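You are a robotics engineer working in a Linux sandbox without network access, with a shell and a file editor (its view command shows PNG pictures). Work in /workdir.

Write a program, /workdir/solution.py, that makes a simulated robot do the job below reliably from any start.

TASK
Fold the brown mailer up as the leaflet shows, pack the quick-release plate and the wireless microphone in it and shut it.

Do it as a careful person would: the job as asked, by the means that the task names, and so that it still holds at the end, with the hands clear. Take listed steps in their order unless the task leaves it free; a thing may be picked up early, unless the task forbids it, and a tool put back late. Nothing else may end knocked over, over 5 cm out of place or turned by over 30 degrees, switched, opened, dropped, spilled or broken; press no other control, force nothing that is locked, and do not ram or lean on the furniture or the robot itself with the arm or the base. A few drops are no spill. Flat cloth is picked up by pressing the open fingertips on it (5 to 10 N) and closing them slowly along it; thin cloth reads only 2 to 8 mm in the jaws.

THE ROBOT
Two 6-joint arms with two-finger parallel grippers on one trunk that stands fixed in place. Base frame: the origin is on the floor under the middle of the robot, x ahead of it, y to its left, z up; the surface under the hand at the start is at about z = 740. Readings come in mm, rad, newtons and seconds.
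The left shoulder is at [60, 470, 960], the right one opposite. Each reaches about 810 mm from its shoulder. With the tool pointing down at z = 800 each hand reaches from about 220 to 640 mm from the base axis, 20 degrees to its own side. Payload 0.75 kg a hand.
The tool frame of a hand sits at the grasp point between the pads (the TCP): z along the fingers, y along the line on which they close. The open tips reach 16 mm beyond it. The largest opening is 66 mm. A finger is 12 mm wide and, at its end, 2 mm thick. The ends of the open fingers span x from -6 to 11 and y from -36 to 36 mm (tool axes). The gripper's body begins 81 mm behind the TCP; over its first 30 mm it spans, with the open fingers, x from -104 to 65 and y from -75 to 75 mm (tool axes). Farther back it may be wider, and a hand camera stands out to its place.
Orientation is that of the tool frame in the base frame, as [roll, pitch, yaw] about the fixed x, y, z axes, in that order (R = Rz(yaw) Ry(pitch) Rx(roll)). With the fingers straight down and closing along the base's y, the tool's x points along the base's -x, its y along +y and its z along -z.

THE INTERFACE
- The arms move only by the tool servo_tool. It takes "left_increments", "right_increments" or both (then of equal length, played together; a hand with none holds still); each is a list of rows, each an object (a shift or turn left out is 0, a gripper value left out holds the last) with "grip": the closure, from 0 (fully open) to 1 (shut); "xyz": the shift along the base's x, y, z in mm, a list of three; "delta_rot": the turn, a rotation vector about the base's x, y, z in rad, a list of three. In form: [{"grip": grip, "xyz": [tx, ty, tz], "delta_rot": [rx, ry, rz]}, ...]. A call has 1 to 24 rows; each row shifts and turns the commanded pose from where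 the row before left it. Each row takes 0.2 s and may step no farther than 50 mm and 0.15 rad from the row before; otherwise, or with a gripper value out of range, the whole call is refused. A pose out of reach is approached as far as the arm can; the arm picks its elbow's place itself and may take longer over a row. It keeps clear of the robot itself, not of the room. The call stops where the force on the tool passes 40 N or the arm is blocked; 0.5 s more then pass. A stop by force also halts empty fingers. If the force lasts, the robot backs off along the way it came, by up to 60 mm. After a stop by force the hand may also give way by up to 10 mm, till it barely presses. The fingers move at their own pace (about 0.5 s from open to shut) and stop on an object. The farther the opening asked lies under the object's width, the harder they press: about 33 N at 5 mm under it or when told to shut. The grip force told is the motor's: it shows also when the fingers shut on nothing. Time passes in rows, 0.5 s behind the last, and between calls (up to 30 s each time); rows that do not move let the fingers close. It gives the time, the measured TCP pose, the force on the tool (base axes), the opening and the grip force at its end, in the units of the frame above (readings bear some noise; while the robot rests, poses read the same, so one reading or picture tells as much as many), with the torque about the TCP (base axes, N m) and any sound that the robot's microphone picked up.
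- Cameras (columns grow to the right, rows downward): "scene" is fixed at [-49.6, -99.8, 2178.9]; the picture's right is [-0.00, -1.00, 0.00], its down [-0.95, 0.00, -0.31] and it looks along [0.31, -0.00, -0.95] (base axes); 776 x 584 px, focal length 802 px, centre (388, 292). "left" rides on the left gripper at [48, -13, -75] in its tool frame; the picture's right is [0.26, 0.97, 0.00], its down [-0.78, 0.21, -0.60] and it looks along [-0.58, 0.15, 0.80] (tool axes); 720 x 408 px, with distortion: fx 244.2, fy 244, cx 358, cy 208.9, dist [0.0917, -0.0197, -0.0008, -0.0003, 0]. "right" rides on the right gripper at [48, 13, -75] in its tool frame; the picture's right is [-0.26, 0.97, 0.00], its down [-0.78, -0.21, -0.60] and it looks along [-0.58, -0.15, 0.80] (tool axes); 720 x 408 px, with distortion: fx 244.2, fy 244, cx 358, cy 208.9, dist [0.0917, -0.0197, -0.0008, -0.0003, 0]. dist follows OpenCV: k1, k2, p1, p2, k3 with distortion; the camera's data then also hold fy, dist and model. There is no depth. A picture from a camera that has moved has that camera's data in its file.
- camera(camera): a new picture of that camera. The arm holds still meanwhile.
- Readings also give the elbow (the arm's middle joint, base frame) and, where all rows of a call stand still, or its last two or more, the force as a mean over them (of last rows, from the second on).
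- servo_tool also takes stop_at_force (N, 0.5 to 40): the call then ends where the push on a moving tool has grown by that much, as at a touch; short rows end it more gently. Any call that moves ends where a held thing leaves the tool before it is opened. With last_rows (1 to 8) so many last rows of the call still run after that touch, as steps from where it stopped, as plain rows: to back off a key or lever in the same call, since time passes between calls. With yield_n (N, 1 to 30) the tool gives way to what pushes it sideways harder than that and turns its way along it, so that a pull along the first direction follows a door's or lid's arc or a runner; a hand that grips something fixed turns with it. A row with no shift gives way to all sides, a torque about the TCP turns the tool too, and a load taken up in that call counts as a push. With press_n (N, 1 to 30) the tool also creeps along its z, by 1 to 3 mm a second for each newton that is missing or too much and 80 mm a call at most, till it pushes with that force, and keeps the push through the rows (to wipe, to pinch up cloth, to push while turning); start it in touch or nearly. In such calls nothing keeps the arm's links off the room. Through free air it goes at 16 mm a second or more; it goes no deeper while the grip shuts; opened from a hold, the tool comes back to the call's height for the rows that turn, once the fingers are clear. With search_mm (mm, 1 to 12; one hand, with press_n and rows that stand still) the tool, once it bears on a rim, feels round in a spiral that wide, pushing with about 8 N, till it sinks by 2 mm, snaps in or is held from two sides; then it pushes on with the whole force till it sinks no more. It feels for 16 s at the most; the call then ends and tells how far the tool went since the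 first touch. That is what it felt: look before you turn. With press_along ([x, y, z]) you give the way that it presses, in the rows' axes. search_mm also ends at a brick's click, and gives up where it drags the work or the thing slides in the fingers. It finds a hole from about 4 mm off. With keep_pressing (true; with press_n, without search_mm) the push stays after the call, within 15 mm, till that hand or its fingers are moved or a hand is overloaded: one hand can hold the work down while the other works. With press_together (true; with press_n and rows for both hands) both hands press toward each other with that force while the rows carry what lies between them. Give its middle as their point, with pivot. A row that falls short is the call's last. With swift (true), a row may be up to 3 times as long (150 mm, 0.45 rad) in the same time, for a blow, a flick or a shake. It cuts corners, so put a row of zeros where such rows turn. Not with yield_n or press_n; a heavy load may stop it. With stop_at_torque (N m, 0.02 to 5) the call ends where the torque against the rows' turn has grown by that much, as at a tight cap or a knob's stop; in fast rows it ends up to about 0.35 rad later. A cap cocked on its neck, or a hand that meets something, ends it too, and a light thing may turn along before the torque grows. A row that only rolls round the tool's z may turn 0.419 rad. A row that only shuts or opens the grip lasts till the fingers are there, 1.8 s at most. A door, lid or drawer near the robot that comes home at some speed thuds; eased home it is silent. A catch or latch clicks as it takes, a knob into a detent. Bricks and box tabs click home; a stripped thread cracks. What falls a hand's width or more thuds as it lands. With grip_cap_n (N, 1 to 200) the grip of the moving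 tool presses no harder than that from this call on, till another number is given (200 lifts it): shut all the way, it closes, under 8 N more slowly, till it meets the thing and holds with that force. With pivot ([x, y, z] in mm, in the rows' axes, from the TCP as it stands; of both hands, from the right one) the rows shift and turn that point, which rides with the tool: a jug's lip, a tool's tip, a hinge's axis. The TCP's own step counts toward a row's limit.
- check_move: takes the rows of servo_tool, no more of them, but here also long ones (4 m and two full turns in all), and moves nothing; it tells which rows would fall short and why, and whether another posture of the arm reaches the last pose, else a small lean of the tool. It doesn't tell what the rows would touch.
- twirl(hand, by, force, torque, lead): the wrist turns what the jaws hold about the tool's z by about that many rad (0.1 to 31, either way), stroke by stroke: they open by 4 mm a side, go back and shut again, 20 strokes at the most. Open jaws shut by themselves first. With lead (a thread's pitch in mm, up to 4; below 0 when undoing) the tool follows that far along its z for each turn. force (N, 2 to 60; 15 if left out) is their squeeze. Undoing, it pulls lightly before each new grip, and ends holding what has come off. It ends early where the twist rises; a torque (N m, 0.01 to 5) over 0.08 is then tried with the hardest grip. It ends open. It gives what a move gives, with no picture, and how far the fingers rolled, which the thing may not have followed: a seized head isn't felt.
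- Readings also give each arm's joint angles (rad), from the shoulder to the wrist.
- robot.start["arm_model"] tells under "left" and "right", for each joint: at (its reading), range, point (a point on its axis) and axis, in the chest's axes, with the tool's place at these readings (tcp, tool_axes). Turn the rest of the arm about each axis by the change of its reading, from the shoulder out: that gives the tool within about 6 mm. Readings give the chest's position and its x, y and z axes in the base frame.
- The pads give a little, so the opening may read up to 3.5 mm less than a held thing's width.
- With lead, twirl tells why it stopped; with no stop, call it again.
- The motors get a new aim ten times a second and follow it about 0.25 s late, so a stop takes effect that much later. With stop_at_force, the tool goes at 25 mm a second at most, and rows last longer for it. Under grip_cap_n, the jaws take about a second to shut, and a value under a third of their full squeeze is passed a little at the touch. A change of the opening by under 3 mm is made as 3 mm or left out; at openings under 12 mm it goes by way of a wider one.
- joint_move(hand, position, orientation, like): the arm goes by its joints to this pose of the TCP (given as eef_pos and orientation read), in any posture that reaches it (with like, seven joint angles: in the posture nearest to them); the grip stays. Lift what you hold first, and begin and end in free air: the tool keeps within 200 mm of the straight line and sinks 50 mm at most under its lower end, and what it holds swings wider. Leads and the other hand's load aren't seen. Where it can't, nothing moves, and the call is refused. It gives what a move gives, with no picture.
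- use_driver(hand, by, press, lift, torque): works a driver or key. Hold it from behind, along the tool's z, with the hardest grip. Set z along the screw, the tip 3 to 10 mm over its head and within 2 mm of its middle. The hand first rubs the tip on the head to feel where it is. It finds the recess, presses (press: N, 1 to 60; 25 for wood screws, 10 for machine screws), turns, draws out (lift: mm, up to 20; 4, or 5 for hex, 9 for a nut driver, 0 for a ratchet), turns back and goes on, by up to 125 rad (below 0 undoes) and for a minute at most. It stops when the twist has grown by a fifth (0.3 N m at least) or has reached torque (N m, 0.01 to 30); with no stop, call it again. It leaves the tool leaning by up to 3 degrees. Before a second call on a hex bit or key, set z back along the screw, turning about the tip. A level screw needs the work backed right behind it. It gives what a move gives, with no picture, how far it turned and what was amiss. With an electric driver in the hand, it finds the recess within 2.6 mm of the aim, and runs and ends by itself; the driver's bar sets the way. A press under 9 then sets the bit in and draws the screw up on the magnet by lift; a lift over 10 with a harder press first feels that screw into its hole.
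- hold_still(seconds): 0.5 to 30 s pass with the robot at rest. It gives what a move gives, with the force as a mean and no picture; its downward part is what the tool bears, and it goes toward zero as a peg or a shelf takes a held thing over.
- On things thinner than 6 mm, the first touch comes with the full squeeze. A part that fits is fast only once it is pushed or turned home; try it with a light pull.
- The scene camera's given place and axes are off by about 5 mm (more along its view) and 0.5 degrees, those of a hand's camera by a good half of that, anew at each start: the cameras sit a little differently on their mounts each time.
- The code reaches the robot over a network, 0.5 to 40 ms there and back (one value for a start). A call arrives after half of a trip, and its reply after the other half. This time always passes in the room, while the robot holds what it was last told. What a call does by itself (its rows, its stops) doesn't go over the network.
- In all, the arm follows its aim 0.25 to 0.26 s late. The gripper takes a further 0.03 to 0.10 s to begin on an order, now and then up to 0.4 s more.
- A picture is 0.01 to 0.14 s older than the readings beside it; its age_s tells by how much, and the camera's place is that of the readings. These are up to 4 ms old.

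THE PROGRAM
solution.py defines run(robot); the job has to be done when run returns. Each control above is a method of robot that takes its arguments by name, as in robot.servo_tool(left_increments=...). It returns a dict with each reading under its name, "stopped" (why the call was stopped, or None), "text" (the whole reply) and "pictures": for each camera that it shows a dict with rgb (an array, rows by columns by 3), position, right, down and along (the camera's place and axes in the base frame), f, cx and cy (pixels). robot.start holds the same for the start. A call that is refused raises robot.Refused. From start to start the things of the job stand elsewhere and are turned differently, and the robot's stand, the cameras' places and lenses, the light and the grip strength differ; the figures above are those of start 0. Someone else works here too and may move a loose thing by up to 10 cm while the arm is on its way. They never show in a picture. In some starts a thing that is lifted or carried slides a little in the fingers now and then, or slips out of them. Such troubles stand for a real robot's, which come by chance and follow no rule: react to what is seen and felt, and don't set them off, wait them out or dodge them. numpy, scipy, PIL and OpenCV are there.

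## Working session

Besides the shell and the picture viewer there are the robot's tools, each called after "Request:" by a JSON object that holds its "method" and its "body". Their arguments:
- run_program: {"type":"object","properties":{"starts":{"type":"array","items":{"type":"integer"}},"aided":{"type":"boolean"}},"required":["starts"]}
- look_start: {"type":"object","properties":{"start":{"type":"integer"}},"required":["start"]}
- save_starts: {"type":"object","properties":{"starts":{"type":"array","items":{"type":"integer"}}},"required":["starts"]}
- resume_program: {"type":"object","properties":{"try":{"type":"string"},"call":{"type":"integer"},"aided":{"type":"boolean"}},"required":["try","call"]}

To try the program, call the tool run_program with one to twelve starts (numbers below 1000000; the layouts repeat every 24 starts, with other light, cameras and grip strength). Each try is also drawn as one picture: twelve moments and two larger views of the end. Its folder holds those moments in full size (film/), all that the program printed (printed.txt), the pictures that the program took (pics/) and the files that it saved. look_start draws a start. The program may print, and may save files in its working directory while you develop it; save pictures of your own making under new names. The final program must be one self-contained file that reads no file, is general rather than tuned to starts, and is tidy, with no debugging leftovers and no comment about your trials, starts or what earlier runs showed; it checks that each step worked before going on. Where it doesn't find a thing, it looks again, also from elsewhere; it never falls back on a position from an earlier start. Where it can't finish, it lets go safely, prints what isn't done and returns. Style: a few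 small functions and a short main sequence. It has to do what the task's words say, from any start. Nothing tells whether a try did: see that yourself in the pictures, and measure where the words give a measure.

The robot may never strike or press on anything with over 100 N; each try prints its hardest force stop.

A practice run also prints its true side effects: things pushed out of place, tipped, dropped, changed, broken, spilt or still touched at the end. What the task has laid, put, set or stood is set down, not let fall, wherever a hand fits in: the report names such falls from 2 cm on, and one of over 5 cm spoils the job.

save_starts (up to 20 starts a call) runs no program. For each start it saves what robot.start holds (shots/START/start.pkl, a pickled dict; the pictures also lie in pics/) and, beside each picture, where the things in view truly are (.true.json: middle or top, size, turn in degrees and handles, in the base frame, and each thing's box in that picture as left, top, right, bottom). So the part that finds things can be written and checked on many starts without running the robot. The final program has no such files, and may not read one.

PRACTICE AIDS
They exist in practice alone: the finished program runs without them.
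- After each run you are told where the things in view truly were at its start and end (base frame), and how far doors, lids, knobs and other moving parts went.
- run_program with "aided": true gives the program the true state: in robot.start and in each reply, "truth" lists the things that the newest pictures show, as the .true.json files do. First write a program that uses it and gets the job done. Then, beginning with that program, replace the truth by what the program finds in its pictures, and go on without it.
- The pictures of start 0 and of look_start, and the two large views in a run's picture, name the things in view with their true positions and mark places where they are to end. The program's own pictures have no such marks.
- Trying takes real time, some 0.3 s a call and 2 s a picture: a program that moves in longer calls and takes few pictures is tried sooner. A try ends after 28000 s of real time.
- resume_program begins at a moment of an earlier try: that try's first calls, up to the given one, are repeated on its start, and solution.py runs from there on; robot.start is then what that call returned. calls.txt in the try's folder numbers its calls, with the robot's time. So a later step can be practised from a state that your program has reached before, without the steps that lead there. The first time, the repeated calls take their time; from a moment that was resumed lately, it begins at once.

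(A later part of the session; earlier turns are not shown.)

```bash
cd /workdir && cat src/c_*.py src/d_*.py
```

```text
# ---------------------------------------------------------------- things

Panel = namedtuple("Panel", "parent hinge axis outline")
Aim = namedtuple("Aim", "tip axes gap finger push", defaults=(0, 0, NONE))


def mirrored(half):
    return half + [(-u, v) for u, v in half[::-1] if u]


def slab(width, length):
    return {"base": Panel(None, NONE, X, mirrored([(width / 2, length / 2), (width / 2, -length / 2)]))}


def mailer_panels():
    """The flat blank, with u to the right and v toward the lid. Outlines run clockwise."""
    panels = slab(196.4, 123)
    panels["front"] = Panel("base", -61.5 * Y, -X, mirrored([(95, -61.5), (95, -124.3), (10, -124.3), (7, -117.2), (0, -114.3)]))
    panels["back"] = Panel("base", 61.5 * Y, X, mirrored([(95, 124.5), (95, 61.5)]))
    panels["lid"] = Panel("back", 124.5 * Y, X, mirrored([(87.3, 244.3), (87.3, 124.5)]))
    panels["tuck"] = Panel("lid", 244.3 * Y, X, mirrored([(61, 301.7), (69, 300), (75.5, 295.5), (79.8, 289), (81.3, 281), (81.3, 244.3)]))
    ear = [(95, 124), (128, 120), (151.5, 106), (151.5, 68), (148.5, 65.3), (95, 65.3)]
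    wing = [(87.3, 237.3), (140.2, 219), (140.2, 176), (130, 161.5), (120.5, 150), (108.5, 137), (98, 130), (87.3, 127)]
    inner = [(168, 59), (228, 55), (228, 45), (231, 43), (231, 23), (228, 21)]
    for side, out in (("left ", -1), ("right ", 1)):
        for name, parent, outline in (
                ("front ear", "front", [(u, -v) for u, v in ear[::-1]]), ("back ear", "back", ear), ("wing", "lid", wing),
                ("outer", "base", [(98.2, 63.5), (161.3, 63.5), (161.3, -63.5), (98.2, -63.5)]),
                ("top", side + "outer", [(161.3, 59), (168, 59), (168, -59), (161.3, -59)]),
                ("inner", side + "top", inner + [(u, -v) for u, v in inner[::-1]])):
            panels[side + name] = Panel(parent, out * outline[0][0] * X, -out * Y, [(out * u, v) for u, v in outline[::out]])
    return panels


def edge_samples(outline, spacing=6):
    """Points along an outline, each with the direction of its edge."""
    corners = np.c_[outline, np.zeros(len(outline))]
    for a, b in zip(corners, np.roll(corners, -1, axis=0)):
        length = np.linalg.norm(b - a)
        count = int(max(1, (length - 4) / spacing)) * (length > 7)
        for k in range(count):
            yield a + unit(b - a) * (2 + (length - 4) * (k + 0.5) / count), unit(b - a)


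def card_contrast(step):
    return step @ [0.83, 0.67, -1.25]


def blue_contrast(step):
    return step @ [-0.5, 0, 0.5]


def dark_contrast(step):
    return step @ [-0.2, -0.2, -0.2]


class Thing:
    """Flat panels hinged to each other, and where and how they are believed to lie.

    `contrast` tells how much a step in log colour, from outside to inside, looks like the thing's outline.
    `marks` are the outlines of patches on its top that look like its surroundings.
    """

    def __init__(self, name, panels, thickness, contrast, marks=()):
        self.name, self.panels, self.thickness, self.contrast = name, panels, thickness, contrast
        self.pose, self.misses = np.zeros(3), []
        self.folds = dict.fromkeys(panels, 0.0)
        samples = [(k, *sample) for k, panel in enumerate(panels.values()) for sample in edge_samples(panel.outline)]
        samples += [(0, point + Z * thickness / 2, -along) for mark in marks for point, along in edge_samples(mark)]
        self.owners, self.samples, self.tangents = map(np.array, zip(*samples))
        self.printed = self.samples[:, 2] > 0
        self.chart = np.full((640, 640), -1, np.int16)
        for k, panel in enumerate(panels.values()):
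            cv2.fillPoly(self.chart, [np.int32(16 * (np.array(panel.outline) + 320))], k, shift=4)

    def frames(self):
        """For each panel, the turn and the shift that take it from the flat to where it is."""
        frames = {None: (rotation(self.pose[2] * Z), np.r_[self.pose[:2], TABLE + self.thickness / 2])}
        for name, panel in self.panels.items():
            axes, origin = frames[panel.parent]
            folded = axes @ turn(panel.axis, self.folds[name])
            frames[name] = folded, origin + (axes - folded) @ panel.hinge
        return tuple(map(np.array, zip(*list(frames.values())[1:])))

    def points(self):
        axes, origins = self.frames()
        return np.einsum("nij,nj->ni", axes[self.owners], self.samples) + origins[self.owners]

    def first_hits(self, eye, points):
        """Which panel (or -1) the rays from the eye through the points meet first, and how far beyond the points."""
        axes, origins = self.frames()
        starts, rays = np.einsum("ki,kij->kj", eye - origins, axes)[:, None], unit(points - eye) @ axes
        depths = -starts[..., 2] / (rays[..., 2] + 1e-9)
        u, v, _ = np.clip(starts + depths[..., None] * rays + 320.5, 0, 639).astype(int).transpose(2, 0, 1)
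        depths[(self.chart[v, u] != np.arange(len(axes))[:, None]) | (depths < 0)] = np.inf
        nearest = depths.min(axis=0)
        return np.where(np.isinf(nearest), -1, depths.argmin(axis=0)), nearest - np.linalg.norm(points - eye, axis=1)

    def edges(self, eye):
        """The samples that lie on edges seen from the eye: their numbers, places and directions, and which are outline."""
        (axes, origins), points = self.frames(), self.points()
        normals = axes[self.owners, :, 2]
        tangents = np.einsum("nij,nj->ni", axes[self.owners], self.tangents)
        outward, rays = np.cross(normals, tangents), unit(points - eye)
        facing = np.sum(rays * normals, axis=1, keepdims=True)
        across = unit(np.cross(rays, tangents)) * np.sign(facing)
        rims = points + normals * (np.sign(np.sum(across * normals, axis=1)) * ~self.printed)[:, None] * self.thickness / 2
        behind, depth = self.first_hits(eye, rims + 2 * across)
        parallel, apart = (np.abs(np.sum(axes[behind, :, 2] * v, axis=1)) for v in (normals, points - origins[behind]))
        flush = (behind >= 0) & (parallel > 0.96) & (apart < 8)
        seen = (self.first_hits(eye, points - 2 * outward)[0] == self.owners) & (depth > -6) & ~flush & (np.abs(facing[:, 0]) > 0.1)
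        seen |= self.printed
        return np.flatnonzero(seen), rims[seen], tangents[seen], across[seen], ((behind < 0) | self.printed)[seen]

    def paths(self, hands, *aims, pose=None):
        """Turns aims for the right fingertips, in the thing's frame, into paths. The left hand mirrors them."""
        x, y, yaw = self.pose if pose is None else pose

        def reach(aim, side):
            frame = rotation(yaw * Z) * [-side, 1, 1]
            place = aim.tip - aim.axes @ [4, aim.finger * aim.gap / 2, 16]
            return Pose(frame @ place + [x, y, TABLE], frame @ aim.axes * [1, -side, 1], aim.gap, frame @ aim.push)
        return {hand: [reach(aim, SIDE[hand]) for aim in aims] for hand in HANDS if hand in hands}


def make_things():
    marks = [mirrored([(17, -14.5), (17, -19.5)]), mirrored([(16, 21), (16, 9)])]
    return (Thing("the mailer", mailer_panels(), 3, card_contrast),
            {"left": Thing("the quick-release plate", slab(50, 90), 17, blue_contrast),
             "right": Thing("the microphone", slab(46, 50), 18, dark_contrast, marks)})


# ---------------------------------------------------------------- seeing

FINGERS = ([(0, 105), (295, 125), (300, 170), (190, 385), (150, 408), (0, 408)],
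           [(425, 165), (460, 160), (600, 245), (720, 262), (720, 408), (465, 408)])
GRIPPER = [(0, 0, 0, 15), (0, 35, -10, 25), (0, -35, -10, 25), (0, 40, -50, 35), (0, -40, -50, 35), (0, 50, -90, 35),
           (0, -50, -90, 35), (45, 0, -85, 28), (0, 0, -125, 50), (-80, 0, -125, 42), (0, 0, -175, 42)]

PLATFORM = 180, 830

Edges = namedtuple("Edges", "numbers pixels normals strength")


class Post:
    """The fixed camera and its calibrated errors."""

    sizes = np.array([6, 6, 12, 0.01, 0.01, 0.01])

    def __init__(self, picture):
        self.place, self.axes, self.errors = picture["position"], camera_axes(picture), np.zeros(6)

    def camera_pose(self, _, errors):
        return self.place + self.axes @ errors[:3], self.axes @ rotation(errors[3:])


def arm_balls(arm, q):
    """Balls (x, y, z, radius) that cover an arm."""
    points, (place, axes), gripper = arm.forward(q)[2], arm.tool_pose(q), np.array(GRIPPER, float)
    links = np.r_[np.linspace(points[1], points[2], 8), np.linspace(points[2], points[4], 8)]
    return np.r_[np.c_[links, np.full(len(links), 48)], np.c_[gripper[:, :3] @ axes.T + place, gripper[:, 3]]]


class View:
    """A picture, where its camera truly is and what the robot hides in it. Hand pictures need open jaws."""

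    def __init__(self, rig, camera):
        self.picture = picture = rig.robot.camera(camera=camera)["pictures"][camera]
        smooth = cv2.GaussianBlur(picture["rgb"].astype(np.float32), (0, 0), 0.7)
        self.colour = 0.9 * np.log(smooth + 12) - 0.3 * np.log(272 - smooth)
        self.hidden = np.pad(np.zeros(np.subtract(self.colour.shape[:2], 6), np.uint8), 3, constant_values=1)
        self.balls = np.concatenate([arm_balls(arm, arm.q) for hand, arm in rig.arms.items() if hand != camera])
        self.mount, self.q, self.nudge = rig.arms.get(camera, rig.post), None, np.zeros(6)
        if camera in HANDS:
            tool = camera_axes(picture) @ self.mount.lens[1].T
            self.q = self.mount.inverse(picture["position"] - tool @ self.mount.lens[0], tool, self.mount.q)[0]
            for outline in FINGERS:
                cv2.fillPoly(self.hidden, [np.int32([(360 + SIDE[camera] * (x - 360), y) for x, y in outline])], 1)
        self.reset()

    def reset(self):
        self.calibrated, self.nudge[:] = self.mount.camera_pose(self.q, self.mount.errors), 0

    def pose(self):
        return self.calibrated[0] + self.nudge[:3], rotation(self.nudge[3:]) @ self.calibrated[1]

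    def project(self, points):
        (eye, axes), lens = self.pose(), self.picture
        local = (points - eye) @ axes
        x, y = (local[:, :2] / np.maximum(local[:, 2], 0.4 * np.linalg.norm(local, axis=1))[:, None]).T
        k1, k2, p1, p2, k3 = lens.get("dist", np.zeros(5))
        r = x * x + y * y
        gain = 1 + r * (k1 + r * (k2 + r * k3))
        x, y = x * gain + 2 * p1 * x * y + p2 * (r + 2 * x * x), y * gain + p1 * (r + 2 * y * y) + 2 * p2 * x * y
        return np.c_[lens["cx"] + lens["f"] * x, lens["cy"] + lens.get("fy", lens["f"]) * y]

    def shows(self, points):
        """Which points lie in the picture with no part of the robot before them."""
        eye, axes = self.pose()
        rays, centres = unit(points - eye), self.balls[:, :3] - eye
        along = np.clip(rays @ centres.T, 0, np.linalg.norm(points - eye, axis=1)[:, None])
        clear = np.sum(centres ** 2, axis=1) - 2 * along * (rays @ centres.T) + along ** 2 > self.balls[:, 3] ** 2
        past_platform = blend(points[:, 0], eye[0], (PLATFORM[1] - points[:, 2]) / (eye[2] - points[:, 2])) > PLATFORM[0]
        return clear.all(axis=1) & past_platform & (rays @ axes[:, 2] > 0.45) & ~self.hides(self.project(points))

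    def hides(self, pixels):
        x, y = np.clip(pixels + 0.5, 0, np.subtract(self.hidden.shape[::-1], 1)).astype(int).T
        return self.hidden[y, x].T > 0

    def read(self, pixels):
        return cv2.remap(self.colour, pixels.astype(np.float32), None, cv2.INTER_LINEAR, borderMode=cv2.BORDER_REPLICATE)

    def edges(self, thing, reach):
        """How much the picture looks like the thing's edges, each half pixel up to `reach` from where they should be."""
        numbers, rims, tangents, across, outline = thing.edges(self.pose()[0])
        shown = self.shows(rims) if len(rims) else np.zeros(0, bool)
        if not shown.any():
            return Edges(numbers[shown], np.zeros((0, 2)), np.zeros((0, 2)), np.zeros((0, 4 * reach + 1)))
        pixels = self.project(rims[shown])
        along = unit(self.project((rims + tangents)[shown]) - pixels)
        normals = along[:, ::-1] * [1, -1]
        normals *= np.sign(np.sum((self.project((rims + across)[shown]) - pixels) * normals, axis=1))[:, None]
        line = pixels[:, None] + normals[:, None] * np.arange(-reach - 3, reach + 3.1, 0.5)[:, None]
        colours = sum(self.read(line + k * along[:, None]) for k in (-1, 0, 1)) / 3
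        steps = -8 * gaussian_filter1d(colours, 2, axis=1, order=1)
        strength = np.where(outline[shown, None], thing.contrast(steps), 0.6 * np.abs(steps[..., 1]))
        strength[cv2.dilate(np.uint8(self.hides(line)), np.ones((1, 7))) > 0] = 0
        return Edges(numbers[shown], pixels, normals, np.clip(strength[:, 6:-6], 0, None))


def edge_system(views, thing, knobs, reach):
    """The edge strengths of all views, and how many pixels each edge moves when a knob is turned by its size."""
    edges = [view.edges(thing, reach) for view in views]

    def positions():
        points = thing.points()
        return np.concatenate([np.sum(view.project(points[e.numbers]) * e.normals, axis=1) for view, e in zip(views, edges)])
    before, columns = positions(), []
    for values, key, size in knobs:
        values[key] += size / 100
        columns.append(100 * (positions() - before))
        values[key] -= size / 100
    return np.concatenate([e.strength for e in edges]), np.array(columns).T


def turn_knobs(knobs, amounts):
    for (values, key, size), amount in zip(knobs, amounts):
        values[key] += size * amount
    return amounts


def search(views, thing, knobs, reach=45):
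    """Turns the knobs, by up to a few of their sizes, to where the most edges fall on the model's."""
    strength, motion = edge_system(views, thing, knobs, reach)
    if not len(strength):
        return np.zeros(len(knobs))
    strength = np.pad(np.minimum(cv2.dilate(strength, np.ones((1, 7))), 0.25), ((0, 0), (1, 1)))
    random = np.random.default_rng(0)
    tries = 0.7 * random.normal(size=(3000, len(knobs)))
    for _ in range(8):
        columns = np.clip(np.rint(2 * (tries @ motion.T + reach)) + 1, 0, 4 * reach + 2).astype(int)
        scores = strength[np.arange(len(motion)), columns].sum(axis=1) - 0.15 * np.sum(tries ** 2, axis=1)
        best = tries[np.argsort(-scores)[:60]]
        a, b, c = best[random.integers(60, size=(3, 1200))]
        tries = np.r_[best, a + (b - c) / 2 + 0.02 * random.normal(size=a.shape)]
    return turn_knobs(knobs, best[0])


def refine(views, thing, knobs, turned=0):
    """Settles the knobs on the nearest edges. Returns each sample's support (0 to 1) and the information on the knobs."""
    turned = turned + np.zeros(len(knobs))
    for spread in (4, 3, 2, 1.5, 1.2, 1):
        reach = int(3 * spread)
        strength, motion = edge_system(views, thing, knobs, reach)
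        offsets = np.linspace(-reach, reach, 4 * reach + 1)[1:-1]
        before, middle, after = strength[:, :-2], strength[:, 1:-1], strength[:, 2:]
        merit = ((middle >= before) & (middle > after)) * np.minimum(middle, 0.3) * np.exp(-(offsets / spread) ** 2 / 4.5)
        peak = np.arange(len(merit)), merit.argmax(axis=1)
        misses = offsets[peak[1]] + np.clip((before - after) / (before - 2 * middle + after - 1e-9), -1, 1)[peak] / 4
        weights = (merit[peak] > 0) * np.clip((middle[peak] - 0.04) / 0.12, 0, 1) / (1 + (misses / spread) ** 2) ** 2
        information = motion.T @ (motion * weights[:, None]) + np.eye(len(knobs))
        turned += turn_knobs(knobs, np.linalg.solve(information, motion.T @ (weights * misses) - turned))
    return weights, information


def places(views, thing, tolerance, count, cell=3.0):
    """The poses, anywhere on the table, at which the outline of a flat thing shows best."""
    grid = np.stack(np.meshgrid(np.arange(20, 860, cell), np.arange(-650, 650, cell), TABLE + thing.thickness / 2), axis=-1)[:, :, 0]
    directions = np.arange(16) * 22.5
    maps, cover = np.zeros((16, *grid.shape[:2]), np.float32), np.zeros(grid.shape[:2], np.float32)
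    disc = cv2.getStructuringElement(cv2.MORPH_ELLIPSE, (2 * round(tolerance / cell) + 1,) * 2)
    for view in views:
        points = grid.reshape(-1, 3)
        colour = cv2.GaussianBlur(view.read(view.project(points).reshape(*cover.shape, 2)), (0, 0), 0.7)
        shown = view.shows(points) & (unit(points - view.pose()[0])[:, 2] < -0.35)
        shown = cv2.erode(np.uint8(shown).reshape(cover.shape), np.ones((5, 5)))
        by_y, by_x = np.gradient(colour, axis=(0, 1))
        for k, angle in enumerate(directions):
            strength = thing.contrast(-3 * (cos(angle) * by_x + sin(angle) * by_y))
            maps[k] += cv2.dilate(np.float32(shown * np.clip(strength, 0, 0.25)), disc) * shown
        cover += shown
    maps /= cover + 1
    thing.pose[:] = 0
    _, rims, _, across, outline = thing.edges(np.array([0, 0, 1e5]))
    rims, facings = rims[outline][::2, :2], np.degrees(np.arctan2(across[:, 1], across[:, 0]))[outline][::2]
    margin = int(np.linalg.norm(rims, axis=1).max() / cell) + 1
    maps, yaws = np.pad(maps, ((0, 0), (margin, margin), (margin, margin))), np.linspace(-180, 180, max(36, margin), endpoint=False)
    scores = np.zeros((len(yaws), *cover.shape), np.float32)
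    for score, yaw in zip(scores, yaws):
        for (i, j), facing in zip(margin + np.rint(rims @ turn(Z, yaw)[:2, :2].T / cell).astype(int), facings):
            score += maps[round((facing + yaw) / 22.5) % 16, j:j + cover.shape[0], i:i + cover.shape[1]]
    for _ in range(count):
        k, j, i = np.unravel_index(scores.argmax(), scores.shape)
        scores[:, np.linalg.norm(grid - grid[j, i], axis=2) < 50] = 0
        yield np.r_[grid[j, i, :2], np.radians(yaws[k])]


def sightings(views, blank, doubt):
    """Where each camera is by its own picture of the flat blank, and the weights of that finding."""
    sizes = doubt * np.repeat([15, 0.05], 3)
    for view in views:
        knobs = [(view.nudge, k, size) for k, size in enumerate(sizes)]
        support, information = refine([view], blank, knobs, search([view], blank, knobs))
        if support.sum() > max(25, 0.35 * len(support)):
            spread = np.linalg.inv(information) * np.outer(sizes, sizes) + np.diag(np.repeat([0.4, 0.0015], 3) ** 2)
            yield view, *view.pose(), np.linalg.cholesky(np.linalg.inv(spread)).T


def calibrate(rig, views, blank):
    """Finds the errors of arms and cameras, and the blank's place, that explain all pictures together."""
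    mounts = [*rig.arms.values(), rig.post]
    sizes = np.concatenate([mount.sizes for mount in mounts] + [(50, 50, 0.2)])
    cuts = np.cumsum([len(mount.sizes) for mount in mounts])
    x = before = np.concatenate([mount.errors for mount in mounts] + [NONE]) / sizes
    prior = block_diag(np.eye(cuts[-1]) if rig.certainty is None else rig.certainty, np.eye(3))

    def misfits(x):
        *errors, moved = np.split(x * sizes, cuts)
        back, centre = rotation(-moved[2] * Z), np.r_[blank.pose[:2], TABLE]
        yield prior @ (x - before)
        for view, place, axes, weight in found:
            p, r = view.mount.camera_pose(view.q, errors[mounts.index(view.mount)])
            miss = weight @ np.r_[back @ (p - centre - moved * [1, 1, 0]) + centre - place, turn_between(axes, back @ r)]
            yield miss * np.sqrt(np.log1p(miss @ miss / 24) / (miss @ miss / 24 + 1e-12))
    for doubt in (1, 0.3):
        found = list(sightings(views, blank, doubt))
        result = least_squares(lambda x: np.concatenate(list(misfits(x))), x, method="lm", ftol=1e-4)
        *errors, moved = np.split(result.x * sizes, cuts)
        blank.pose += moved
        x = np.r_[result.x[:-3], NONE]
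        for mount, part in zip(mounts, errors):
            mount.errors = part
        for view in views:
            view.reset()
    for arm in rig.arms.values():
        arm.rise = 0.0
        arm.rest_at(arm.q, arm.goal.gap, arm.way)
    rig.certainty = np.linalg.cholesky(np.linalg.inv(np.linalg.inv(result.jac.T @ result.jac)[:-3, :-3])).T
    return [sighting[0] for sighting, miss in zip(found, result.fun[len(x):].reshape(-1, 6)) if miss @ miss < 16]


def pose_knobs(thing, shift, spin):
    return [(thing.pose, k, size) for k, size in enumerate((shift, shift, spin))]


def share(weights):
    return weights.sum() / (len(weights) + 10)


def fit(views, thing, shift, spin, others=()):
    """Moves a thing onto its edges near where it is believed to lie. Returns the share of them that show."""
    knobs = pose_knobs(thing, shift, spin)
    search(views, thing, knobs, 30)
    return share(refine(views, thing, pose_knobs(thing, shift / 2, spin / 2) + list(others))[0])


def locate(views, item, avoid):
    """Finds an item anywhere on the table but at the places to avoid. Returns the share of its edges that show."""
    fits = [(0, *item.pose)]
    for pose, quarter in product(places(views, item, 6, 4), range(4)):
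        if all(np.linalg.norm((pose - place)[:2]) > 45 for place in avoid):
            item.pose[:] = pose + quarter * np.pi / 2 * Z
            fits.append((fit(views, item, 10, 0.15), *item.pose))
    item.pose[:] = max(fits)[1:]
    return max(fits)[0]


def agreement(view, thing):
    """The share of the thing's edges that one picture shows about where they should be."""
    strength = view.edges(thing, 3).strength
    return np.sum(strength.max(axis=1) > 0.08) / (len(strength) + 3)


def support(views, thing):
    """The evidence for the thing as it is believed to lie: edges that show count for it, missing ones against."""
    strength = np.concatenate([view.edges(thing, 2).strength for view in views]) * np.exp(-np.linspace(-1, 1, 9) ** 2 / 2)
    return np.sum(np.clip(strength.max(axis=1) / 0.16, 0, 1) - 0.4)


def scan(views, box, name, angles):
    """Sets one fold to the angle that the pictures support best."""
    scores = []
    for angle in angles:
        box.folds[name] = angle
        scores.append(support(views, box))
    box.folds[name] = angles[np.argmax(scores)]


def track(views, box, changed):
    """Follows the mailer's place and folds. The changed folds are looked for over their whole range."""
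    folds = [(box.folds, name, 3) for name in box.panels if name != "base" and "top" not in name]
    if fit(views, box, 12, 0.05, folds) < 0.3:
        box.pose[:] = max((fit(views, box, 12, 0.05), *box.pose) for box.pose[:] in [box.pose.copy(), *places(views, box, 12, 2)])[1:]
    for name in changed:
        scan(views, box, name, np.arange(0, 121, 2.0))
    nudges = [(view.nudge, k, size) for view in views for k, size in enumerate(np.repeat([0.7, 0.002], 3))]
    return share(refine(views, box, pose_knobs(box, 5, 0.02) + folds + nudges)[0])
```

```bash
cd /workdir && sed -n 1,300p src/e_steps.py
```

```text
# ---------------------------------------------------------------- looking about

SURVEY = [(1.0, 0.1, 1.7, 0.0, 1.8, -0.4), (0.3, 0.0, 1.6, -0.3, 1.5, -1.6), (0.6, 0.3, 1.6, -0.5, 1.1, -0.8),
          (0.5, -0.3, 1.9, 0.4, 1.6, 0.1), (0.8, 0.0, 1.8, -0.3, 1.7, 0.6), (0.2, 0.5, 1.2, 0.4, 1.2, 1.6)]
CLOSE_UPS = [(0.9, 0.7, 1.2, -0.1, 1.4, -0.7), (1.2, 0.8, 1.4, -1.6, 1.1, -1.9), (0.8, 0.3, 2.0, 0.7, 0.3, 0.3),
             (0.4, -0.5, 2.4, 1.3, 0.4, 0.1), (0.2, 0.4, 2.3, 2.0, 1.6, -0.3), (0.1, 0.2, 2.5, 1.9, 1.3, 0.8),
             (1.1, 0.8, 1.0, 0.1, 1.1, 2.4), (0.6, 1.0, 0.8, 0.9, 1.3, 1.9)]
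LOOKS = [(0.4, 0.0, 2.1, 1.0, 1.0, -0.6), (0.6, 0.5, 1.1, 0.3, 1.7, -1.3)]
STANDBY = (0.4, 0.0, 2.2, 0.0, 1.0, 0.4)


def tour(rig, postures):
    """Pictures from each hand in each of the postures, and one from the fixed camera."""
    views = []
    for hand in HANDS:
        for q in postures:
            rig.swing(hand, np.array(q))
            views.append(View(rig, hand))
        rig.swing(hand, np.array(STANDBY))
    return views + [View(rig, "scene")]


def survey(rig, box, items):
    """Finds the blank, calibrates the robot on it and finds the items."""
    rig.rest()
    views = []
    for postures in (SURVEY, LOOKS):
        views += tour(rig, postures)
        box.pose[:], = places(views, box, 12, 1)
        if len(calibrate(rig, views, box)) >= 6:
            locate(views, items["left"], [])
            locate(views, items["right"], [items["left"].pose])
            return
    raise Snag("the flat mailer is not to be seen")


def look(rig, box, angles):
    """Brings the model of the mailer up to date. Returns by how much the folds fall short of the angles expected."""
    views = []
    for postures in (LOOKS, SURVEY):
        views += tour(rig, postures)
        box.folds.update(angles)
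        if track(views, box, angles) > 0.25:
            return max((angle - box.folds[name] for name, angle in angles.items()), default=0)
    raise Snag("the mailer is not to be seen")


def attempt(rig, action, *arguments):
    """Runs an action and backs off if it snags. Tells whether it ran to its end."""
    try:
        action(rig, *arguments)
    except Snag as snag:
        print("Backing off:", snag)
        rig.withdraw()
        return False
    return True


def fold(rig, box, action, angles, slack=10):
    """Repeats an action until a look shows the folds at their angles."""
    for _ in range(3):
        attempt(rig, action, box)
        if look(rig, box, angles) < slack:
            return
    raise Snag("the card does not stay folded")


# ---------------------------------------------------------------- sliding the blank

UPRIGHT = tool_axes(-Z, -X)
SPOTS = {"back": np.array([320, 0, -np.pi / 2]), "front": np.array([432, 0, -np.pi / 2])}
TURNING_SPOT = np.array([390, 30])
FOLDING_X, SHUTTING_X = 395, 378


def other(hand):
    return HANDS[hand == "left"]


def leaning(inward, nod=0):
    return turn(Y, inward) @ turn(X, nod) @ UPRIGHT


def backed(aim, distance):
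    return aim._replace(tip=aim.tip - distance * aim.axes[:, 2])


def placed(pose, point):
    return pose[:2] + rotation(pose[2] * Z)[:2, :2] @ point


def drag(rig, box, goal):
    """Presses a fingertip of each hand on the flat card, and slides and turns the mailer in one stroke."""
    spin = wrap(goal[2] - box.pose[2])

    def fingers(z, shifted, turned):
        middle = blend(placed(box.pose, spot), placed(goal, spot), shifted)
        return box.paths(HANDS, Aim((130, 0, z), leaning(6)), pose=(*middle, spin * (turned - 0.5) - np.pi / 2))

    def awkwardness(spot):
        stance = np.array([*placed(box.pose, spot), -spin / 2 - np.pi / 2])
        tips = np.array([(*placed(stance, point), TABLE) for point in product((-142, -118, 118, 142), (-12, 12))])
        return np.linalg.norm(stance[:2] - (350, 0)) + 500 * np.any(np.abs(box.first_hits(1e4 * Z, tips)[1]) > 8)
    spot = min(product(range(-80, 81, 10), range(-30, -20 if box.folds["back"] > 20 else 90, 10)), key=awkwardness)
    way = [fingers(3, *progress) for progress in [(0, 0)] + [(1.08, t) for t in np.linspace(0, 1.1, 5)]]
    rig.enter({hand: fingers(70, 0, 0)[hand] + way[-1][hand] for hand in HANDS})
    rig.touch({hand: fingers(25, 0, 0)[hand] + way[0][hand] for hand in HANDS})
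    paths = {hand: [way[0][hand][0]._replace(push=-10 * Z)] for hand in HANDS}
    for hand, (a, b) in product(HANDS, zip(way, way[1:])):
        shift = b[hand][0].place - a[hand][0].place
        push = 5.5 * shift / max(10, np.linalg.norm(shift)) - 10 * Z
        paths[hand] += [a[hand][0]._replace(push=push), b[hand][0]._replace(push=push)]
    rig.move({hand: paths[hand] + way[-1][hand] + fingers(70, 1.08, 1.1)[hand] for hand in HANDS}, step=9)
    rig.rest()
    box.pose[:] = goal


def square(rig, box, goal, slack=1):
    """Drags the mailer into place. A large turn is made in parts, on a spot with room for it."""
    for _ in range(12):
        spin = wrap(goal[2] - box.pose[2])
        if np.all(np.abs([*(box.pose - goal)[:2], spin]) < slack * np.array([7, 6, 0.035])):
            return
        yaw = box.pose[2] + spin / (1 + abs(spin) // 0.87)
        attempt(rig, drag, box, goal if abs(spin) < 0.87 else np.r_[placed(np.r_[TURNING_SPOT, yaw], (0, -55)), yaw])
        look(rig, box, {})
    raise Snag("the mailer does not slide into place")


def line_up(rig, box):
    """Lays the blank straight before the robot and calibrates the arms on it in their working postures."""
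    square(rig, box, SPOTS["back"])
    calibrate(rig, tour(rig, LOOKS + CLOSE_UPS), box)


# ---------------------------------------------------------------- walls and ears

WALLS = {"front": -1, "back": 1}


def pry(rig, box, hinge, edge, v, angle, bite):
    """Squeezes two opposite flat flaps by their edges, lifts them and bends them up."""
    def at(u, z, lean=2):
        return Aim((u, v, z), leaning(lean))

    def arc(angle, wider=0):
        radius = edge - hinge - np.interp(angle, (10, 40), (8, bite)) + wider
        return at(hinge + radius * cos(angle), 1.5 + radius * sin(angle), 2 + 0.4 * angle)
    rig.enter(box.paths(HANDS, at(edge + 25, 90), arc(angle)))
    rig.touch(box.paths(HANDS, at(edge + 12, 25), at(edge + 10, 0)))
    rig.move(box.paths(HANDS, at(edge + 10, -1), at(edge - 4, -0.5)), step=4)
    rig.move(box.paths(HANDS, *map(arc, np.linspace(6, angle, 8))), step=8)
    rig.move(box.paths(HANDS, arc(0.6 * angle, bite + 4), arc(0.3 * angle, bite + 22), at(edge + 35, 40), at(edge + 35, 100)))
    rig.rest()


def pry_ears(rig, box, wall):
    pry(rig, box, 95, 151.5, 88 * WALLS[wall], 92, 15)


def pry_inner_walls(rig, box):
    pry(rig, box, 168, 228, 0, 60, 10)


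def on_ear(wall, wall_angle, ear_angle, up, along):
    """A point on the right ear of a wall, and the directions up the wall, along the ear and out of its face."""
    side = WALLS[wall]
    upward, inward = cos(wall_angle) * side * Y + sin(wall_angle) * Z, cos(wall_angle) * Z - sin(wall_angle) * side * Y
    lengthwise, face = cos(ear_angle) * X + sin(ear_angle) * inward, sin(ear_angle) * X - cos(ear_angle) * inward
    return np.array([95, 61.5 * side, 1.5]) + up * upward + along * lengthwise, upward, lengthwise, face


def roll_wall(rig, box, wall):
    """Pinches both raised ears, rolls their wall far enough over for it to stay up and draws the mailer home by them."""
    def pinch(angle, ear, press=0, gap=0):
        tip, upward, lengthwise, face = on_ear(wall, angle, ear, 26, 20)
        slant = np.interp(angle, (22, 60), (22, 30))
        return Aim(tip, tool_axes(-cos(slant) * lengthwise - sin(slant) * upward, -WALLS[wall] * face), gap, 0, -press * Z)
    first = pinch(22, 42)
    near, around = (first._replace(tip=on_ear(wall, 0, ear, 26, 20)[0], gap=34) for ear in (48, 52))
    bend = [pinch(angle, ear, 3) for angle, ear in ((35, 34), (48, 24), (60, 15), (75, 7.5), (90, 0), (105, -5), (120, -10), (130, -14), (140, -17))]
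    back = [pinch(angle, ear, 2) for angle, ear in ((125, -12), (110, -6), (95, 0), (80, 0), (68, 0))]
    rig.enter(box.paths(HANDS, backed(near, 90), first, *bend))
    rig.move(box.paths(HANDS, backed(near, 45), around))
    rig.pinch(box.paths(HANDS, first))
    rig.move(box.paths(HANDS, *bend))
    rig.move(box.paths(HANDS, *back))
    box.pose[0] = min(box.pose[0], FOLDING_X)
    rig.move(box.paths(HANDS, pinch(68, 0, 1), pinch(68, 0, gap=30), backed(pinch(68, 0, gap=30), 70)))
    rig.rest()


def raise_wall(rig, box, wall):
    """Pries up the ears of a wall to serve as handles, and raises the wall by them."""
    ears = [f"{hand} {wall} ear" for hand in HANDS]
    for slack in (1, 2) * 3:
        square(rig, box, SPOTS[wall], slack)
        if min(box.folds[ear] for ear in ears) < 34:
            attempt(rig, pry_ears, box, wall)
            look(rig, box, dict.fromkeys(ears, 44))
        else:
            attempt(rig, roll_wall, box, wall)
            look(rig, box, {wall: 65, **dict.fromkeys(ears, 0)})
        if box.folds[wall] > 45:
            return
    raise Snag("the wall does not stay up")


def on_floor(u, z, press=0):
    return Aim((u, 0, z), turn(Y, 18) @ tool_axes(-Z, Y), JAWS, 0, -press * Z)


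def hold_floor(rig, box, hand, u):
    rig.enter(box.paths(hand, on_floor(u, 110), on_floor(u, 3)))
    rig.move(box.paths(hand, on_floor(u, 20), on_floor(u, 3), on_floor(u, 3, 18)), step=16)


def free_floor(rig, box, hand, u):
    rig.move(box.paths(hand, on_floor(u, 3), on_floor(u, 130)), step=25)
    rig.rest(hand)


def fold_ears(rig, box, hand):
    """Pushes the two ears of one side in, well past square, while the other hand holds the floor down."""
    def at(wall, angle, push=0, along=44, up=28, off=8):
        tip, _, _, face = on_ear(wall, box.folds[wall], angle, up, along)
        heading = -20 if wall == "back" else np.interp(angle, (20, 110, 150), (-6, 0, 12))
        behind = cos(heading) * X + sin(heading) * Y + 1.1 * Z
        return Aim(tip + off * face, tool_axes(-behind, np.cross(Z, behind)), 0, 0, -push * face)
    hold_floor(rig, box, other(hand), -8)
    rig.enter(box.paths(hand, at("front", 0, along=90, up=70, off=20), *(at(wall, angle) for wall in WALLS for angle in (0, 170))))
    approaches = {"front": [at("front", 0, along=70, up=40, off=27)],
                  "back": [at("back", 0, along=100, up=50, off=-40), at("back", 0, along=82, up=35, off=27)]}
    for wall, approach in approaches.items():
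        rig.move(box.paths(hand, *approach, at(wall, 0, off=27)), step=25)
        rig.move(box.paths(hand, *(at(wall, angle, 2.5, up=np.interp(angle, (90, 150), (28, 10))) for angle in range(10, 171, 20))))
        rig.move(box.paths(hand, *(at(wall, angle, up=10) for angle in (145, 120, 100, 80)),
                           at(wall, 76, up=14, off=20), at(wall, 72, off=45)), step=16)
    rig.move(box.paths(hand, at("back", 70, off=60), at("back", 70, up=90, off=120)), step=25)
    rig.rest(hand)
    free_floor(rig, box, other(hand), -8)


# ---------------------------------------------------------------- side walls

def on_side(u, z, lean, gap=0, push=0, way=270, v=-3):
    """The inner fingertip at the right side wall, pushing along a direction in the plane of u and z."""
    axes = leaning(lean, np.interp(lean, (0, 12, 25, 45), (26, 23, 8, 0)))
    return Aim((u, v, z), axes, gap, 1, push * (cos(way) * X + sin(way) * Z))


def on_rim(z, gap=0, press=0, lean=-3, u=95):
    return Aim((u, -6, z), leaning(lean, 26), gap, 0, -press * Z)


def raise_side(rig, box, hand):
    """Gets a fingertip under the lifted inner wall and pushes the whole side upright."""
    def under(outer, inner, along, push=0, off=3):
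        slope = outer + inner
        u = 98.2 + 69.8 * cos(outer) + along * cos(slope) + off * sin(slope)
        z = 1.5 + 69.8 * sin(outer) + along * sin(slope) - off * cos(slope)
        return on_side(u, z, 45, 0, push, slope + 90, -6)
    up = [under(*stage) for stage in ((0, 35, 42, 1), (10, 48, 40, 3), (25, 50, 38, 3), (45, 50, 36, 3), (65, 52, 34, 3), (80, 54, 33, 4), (90, 55, 32, 6))]
    rig.enter(box.paths(hand, under(0, 40, 110, off=30), under(0, 27, 60, off=20), *up, on_side(67, 45, 0), on_rim(15)))
    rig.move(box.paths(hand, under(0, 27, 80, off=22), under(0, 27, 55, off=14), under(0, 27, 48, off=10)), step=16)
    rig.move(box.paths(hand, *up), step=8)


def on_ears(u, z, gap, press=0):
    axes = tool_axes(-cos(24) * X - sin(24) * Z, -Y)
    return Aim(np.array([u, 2, z]) - axes @ [10, 0, -21], axes, gap, 0, -press * Z)


def clamp_ears(rig, box, hand):
    """Presses the ears of one side down with the open jaws, which stands the front and back walls up."""
    rig.enter(box.paths(hand, on_ears(130, 120, JAWS), on_ears(100, 66, JAWS), on_ears(96, 52, 0)))
    rig.move(box.paths(hand, on_ears(100, 80, JAWS), on_ears(100, 66, JAWS), on_ears(100, 65, JAWS, 8)))
    rig.move(box.paths(hand, on_ears(98, 61, 40, 10), on_ears(96, 55, 14, 12), on_ears(96, 54, 8, 12)), squeeze=5.3)


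def free_ears(rig, box, hand):
    rig.move(box.paths(hand, on_ears(96, 56, 8), on_ears(100, 85, 8), on_ears(130, 130, 8)), step=16)
    rig.rest(hand)


def roll_over(rig, box, hand):
    """Straddles the raised side and rolls its inner wall over and down."""
    def go(*stages, **pace):
        rig.move(box.paths(hand, *(on_side(*stage) for stage in stages)), **pace)
    go((84, 88, 30, 0, 3, 205), (91, 79, 15, 0, 4, 205), (91, 79, 15, 44, 4, 205), step=6, squeeze=4)
    go((88, 77, 15, 44, 14, 220), (84, 73, 12, 44, 22, 228), step=2.5)
    go((80, 68, 8, 44, 18, 232), (72, 58, 4, 40, 11, 245), (67, 45, 0, 36, 7, 260), (68, 32, 0, 34, 4), (69, 21, 0, 33, 2), step=5)


def seat_tabs(rig, box, hand):
    """Pinches the rolled wall and draws its tabs into their slots, then presses on its top until both have clicked."""
    def go(*aims, **pace):
        rig.move(box.paths(hand, *aims), **pace)
```

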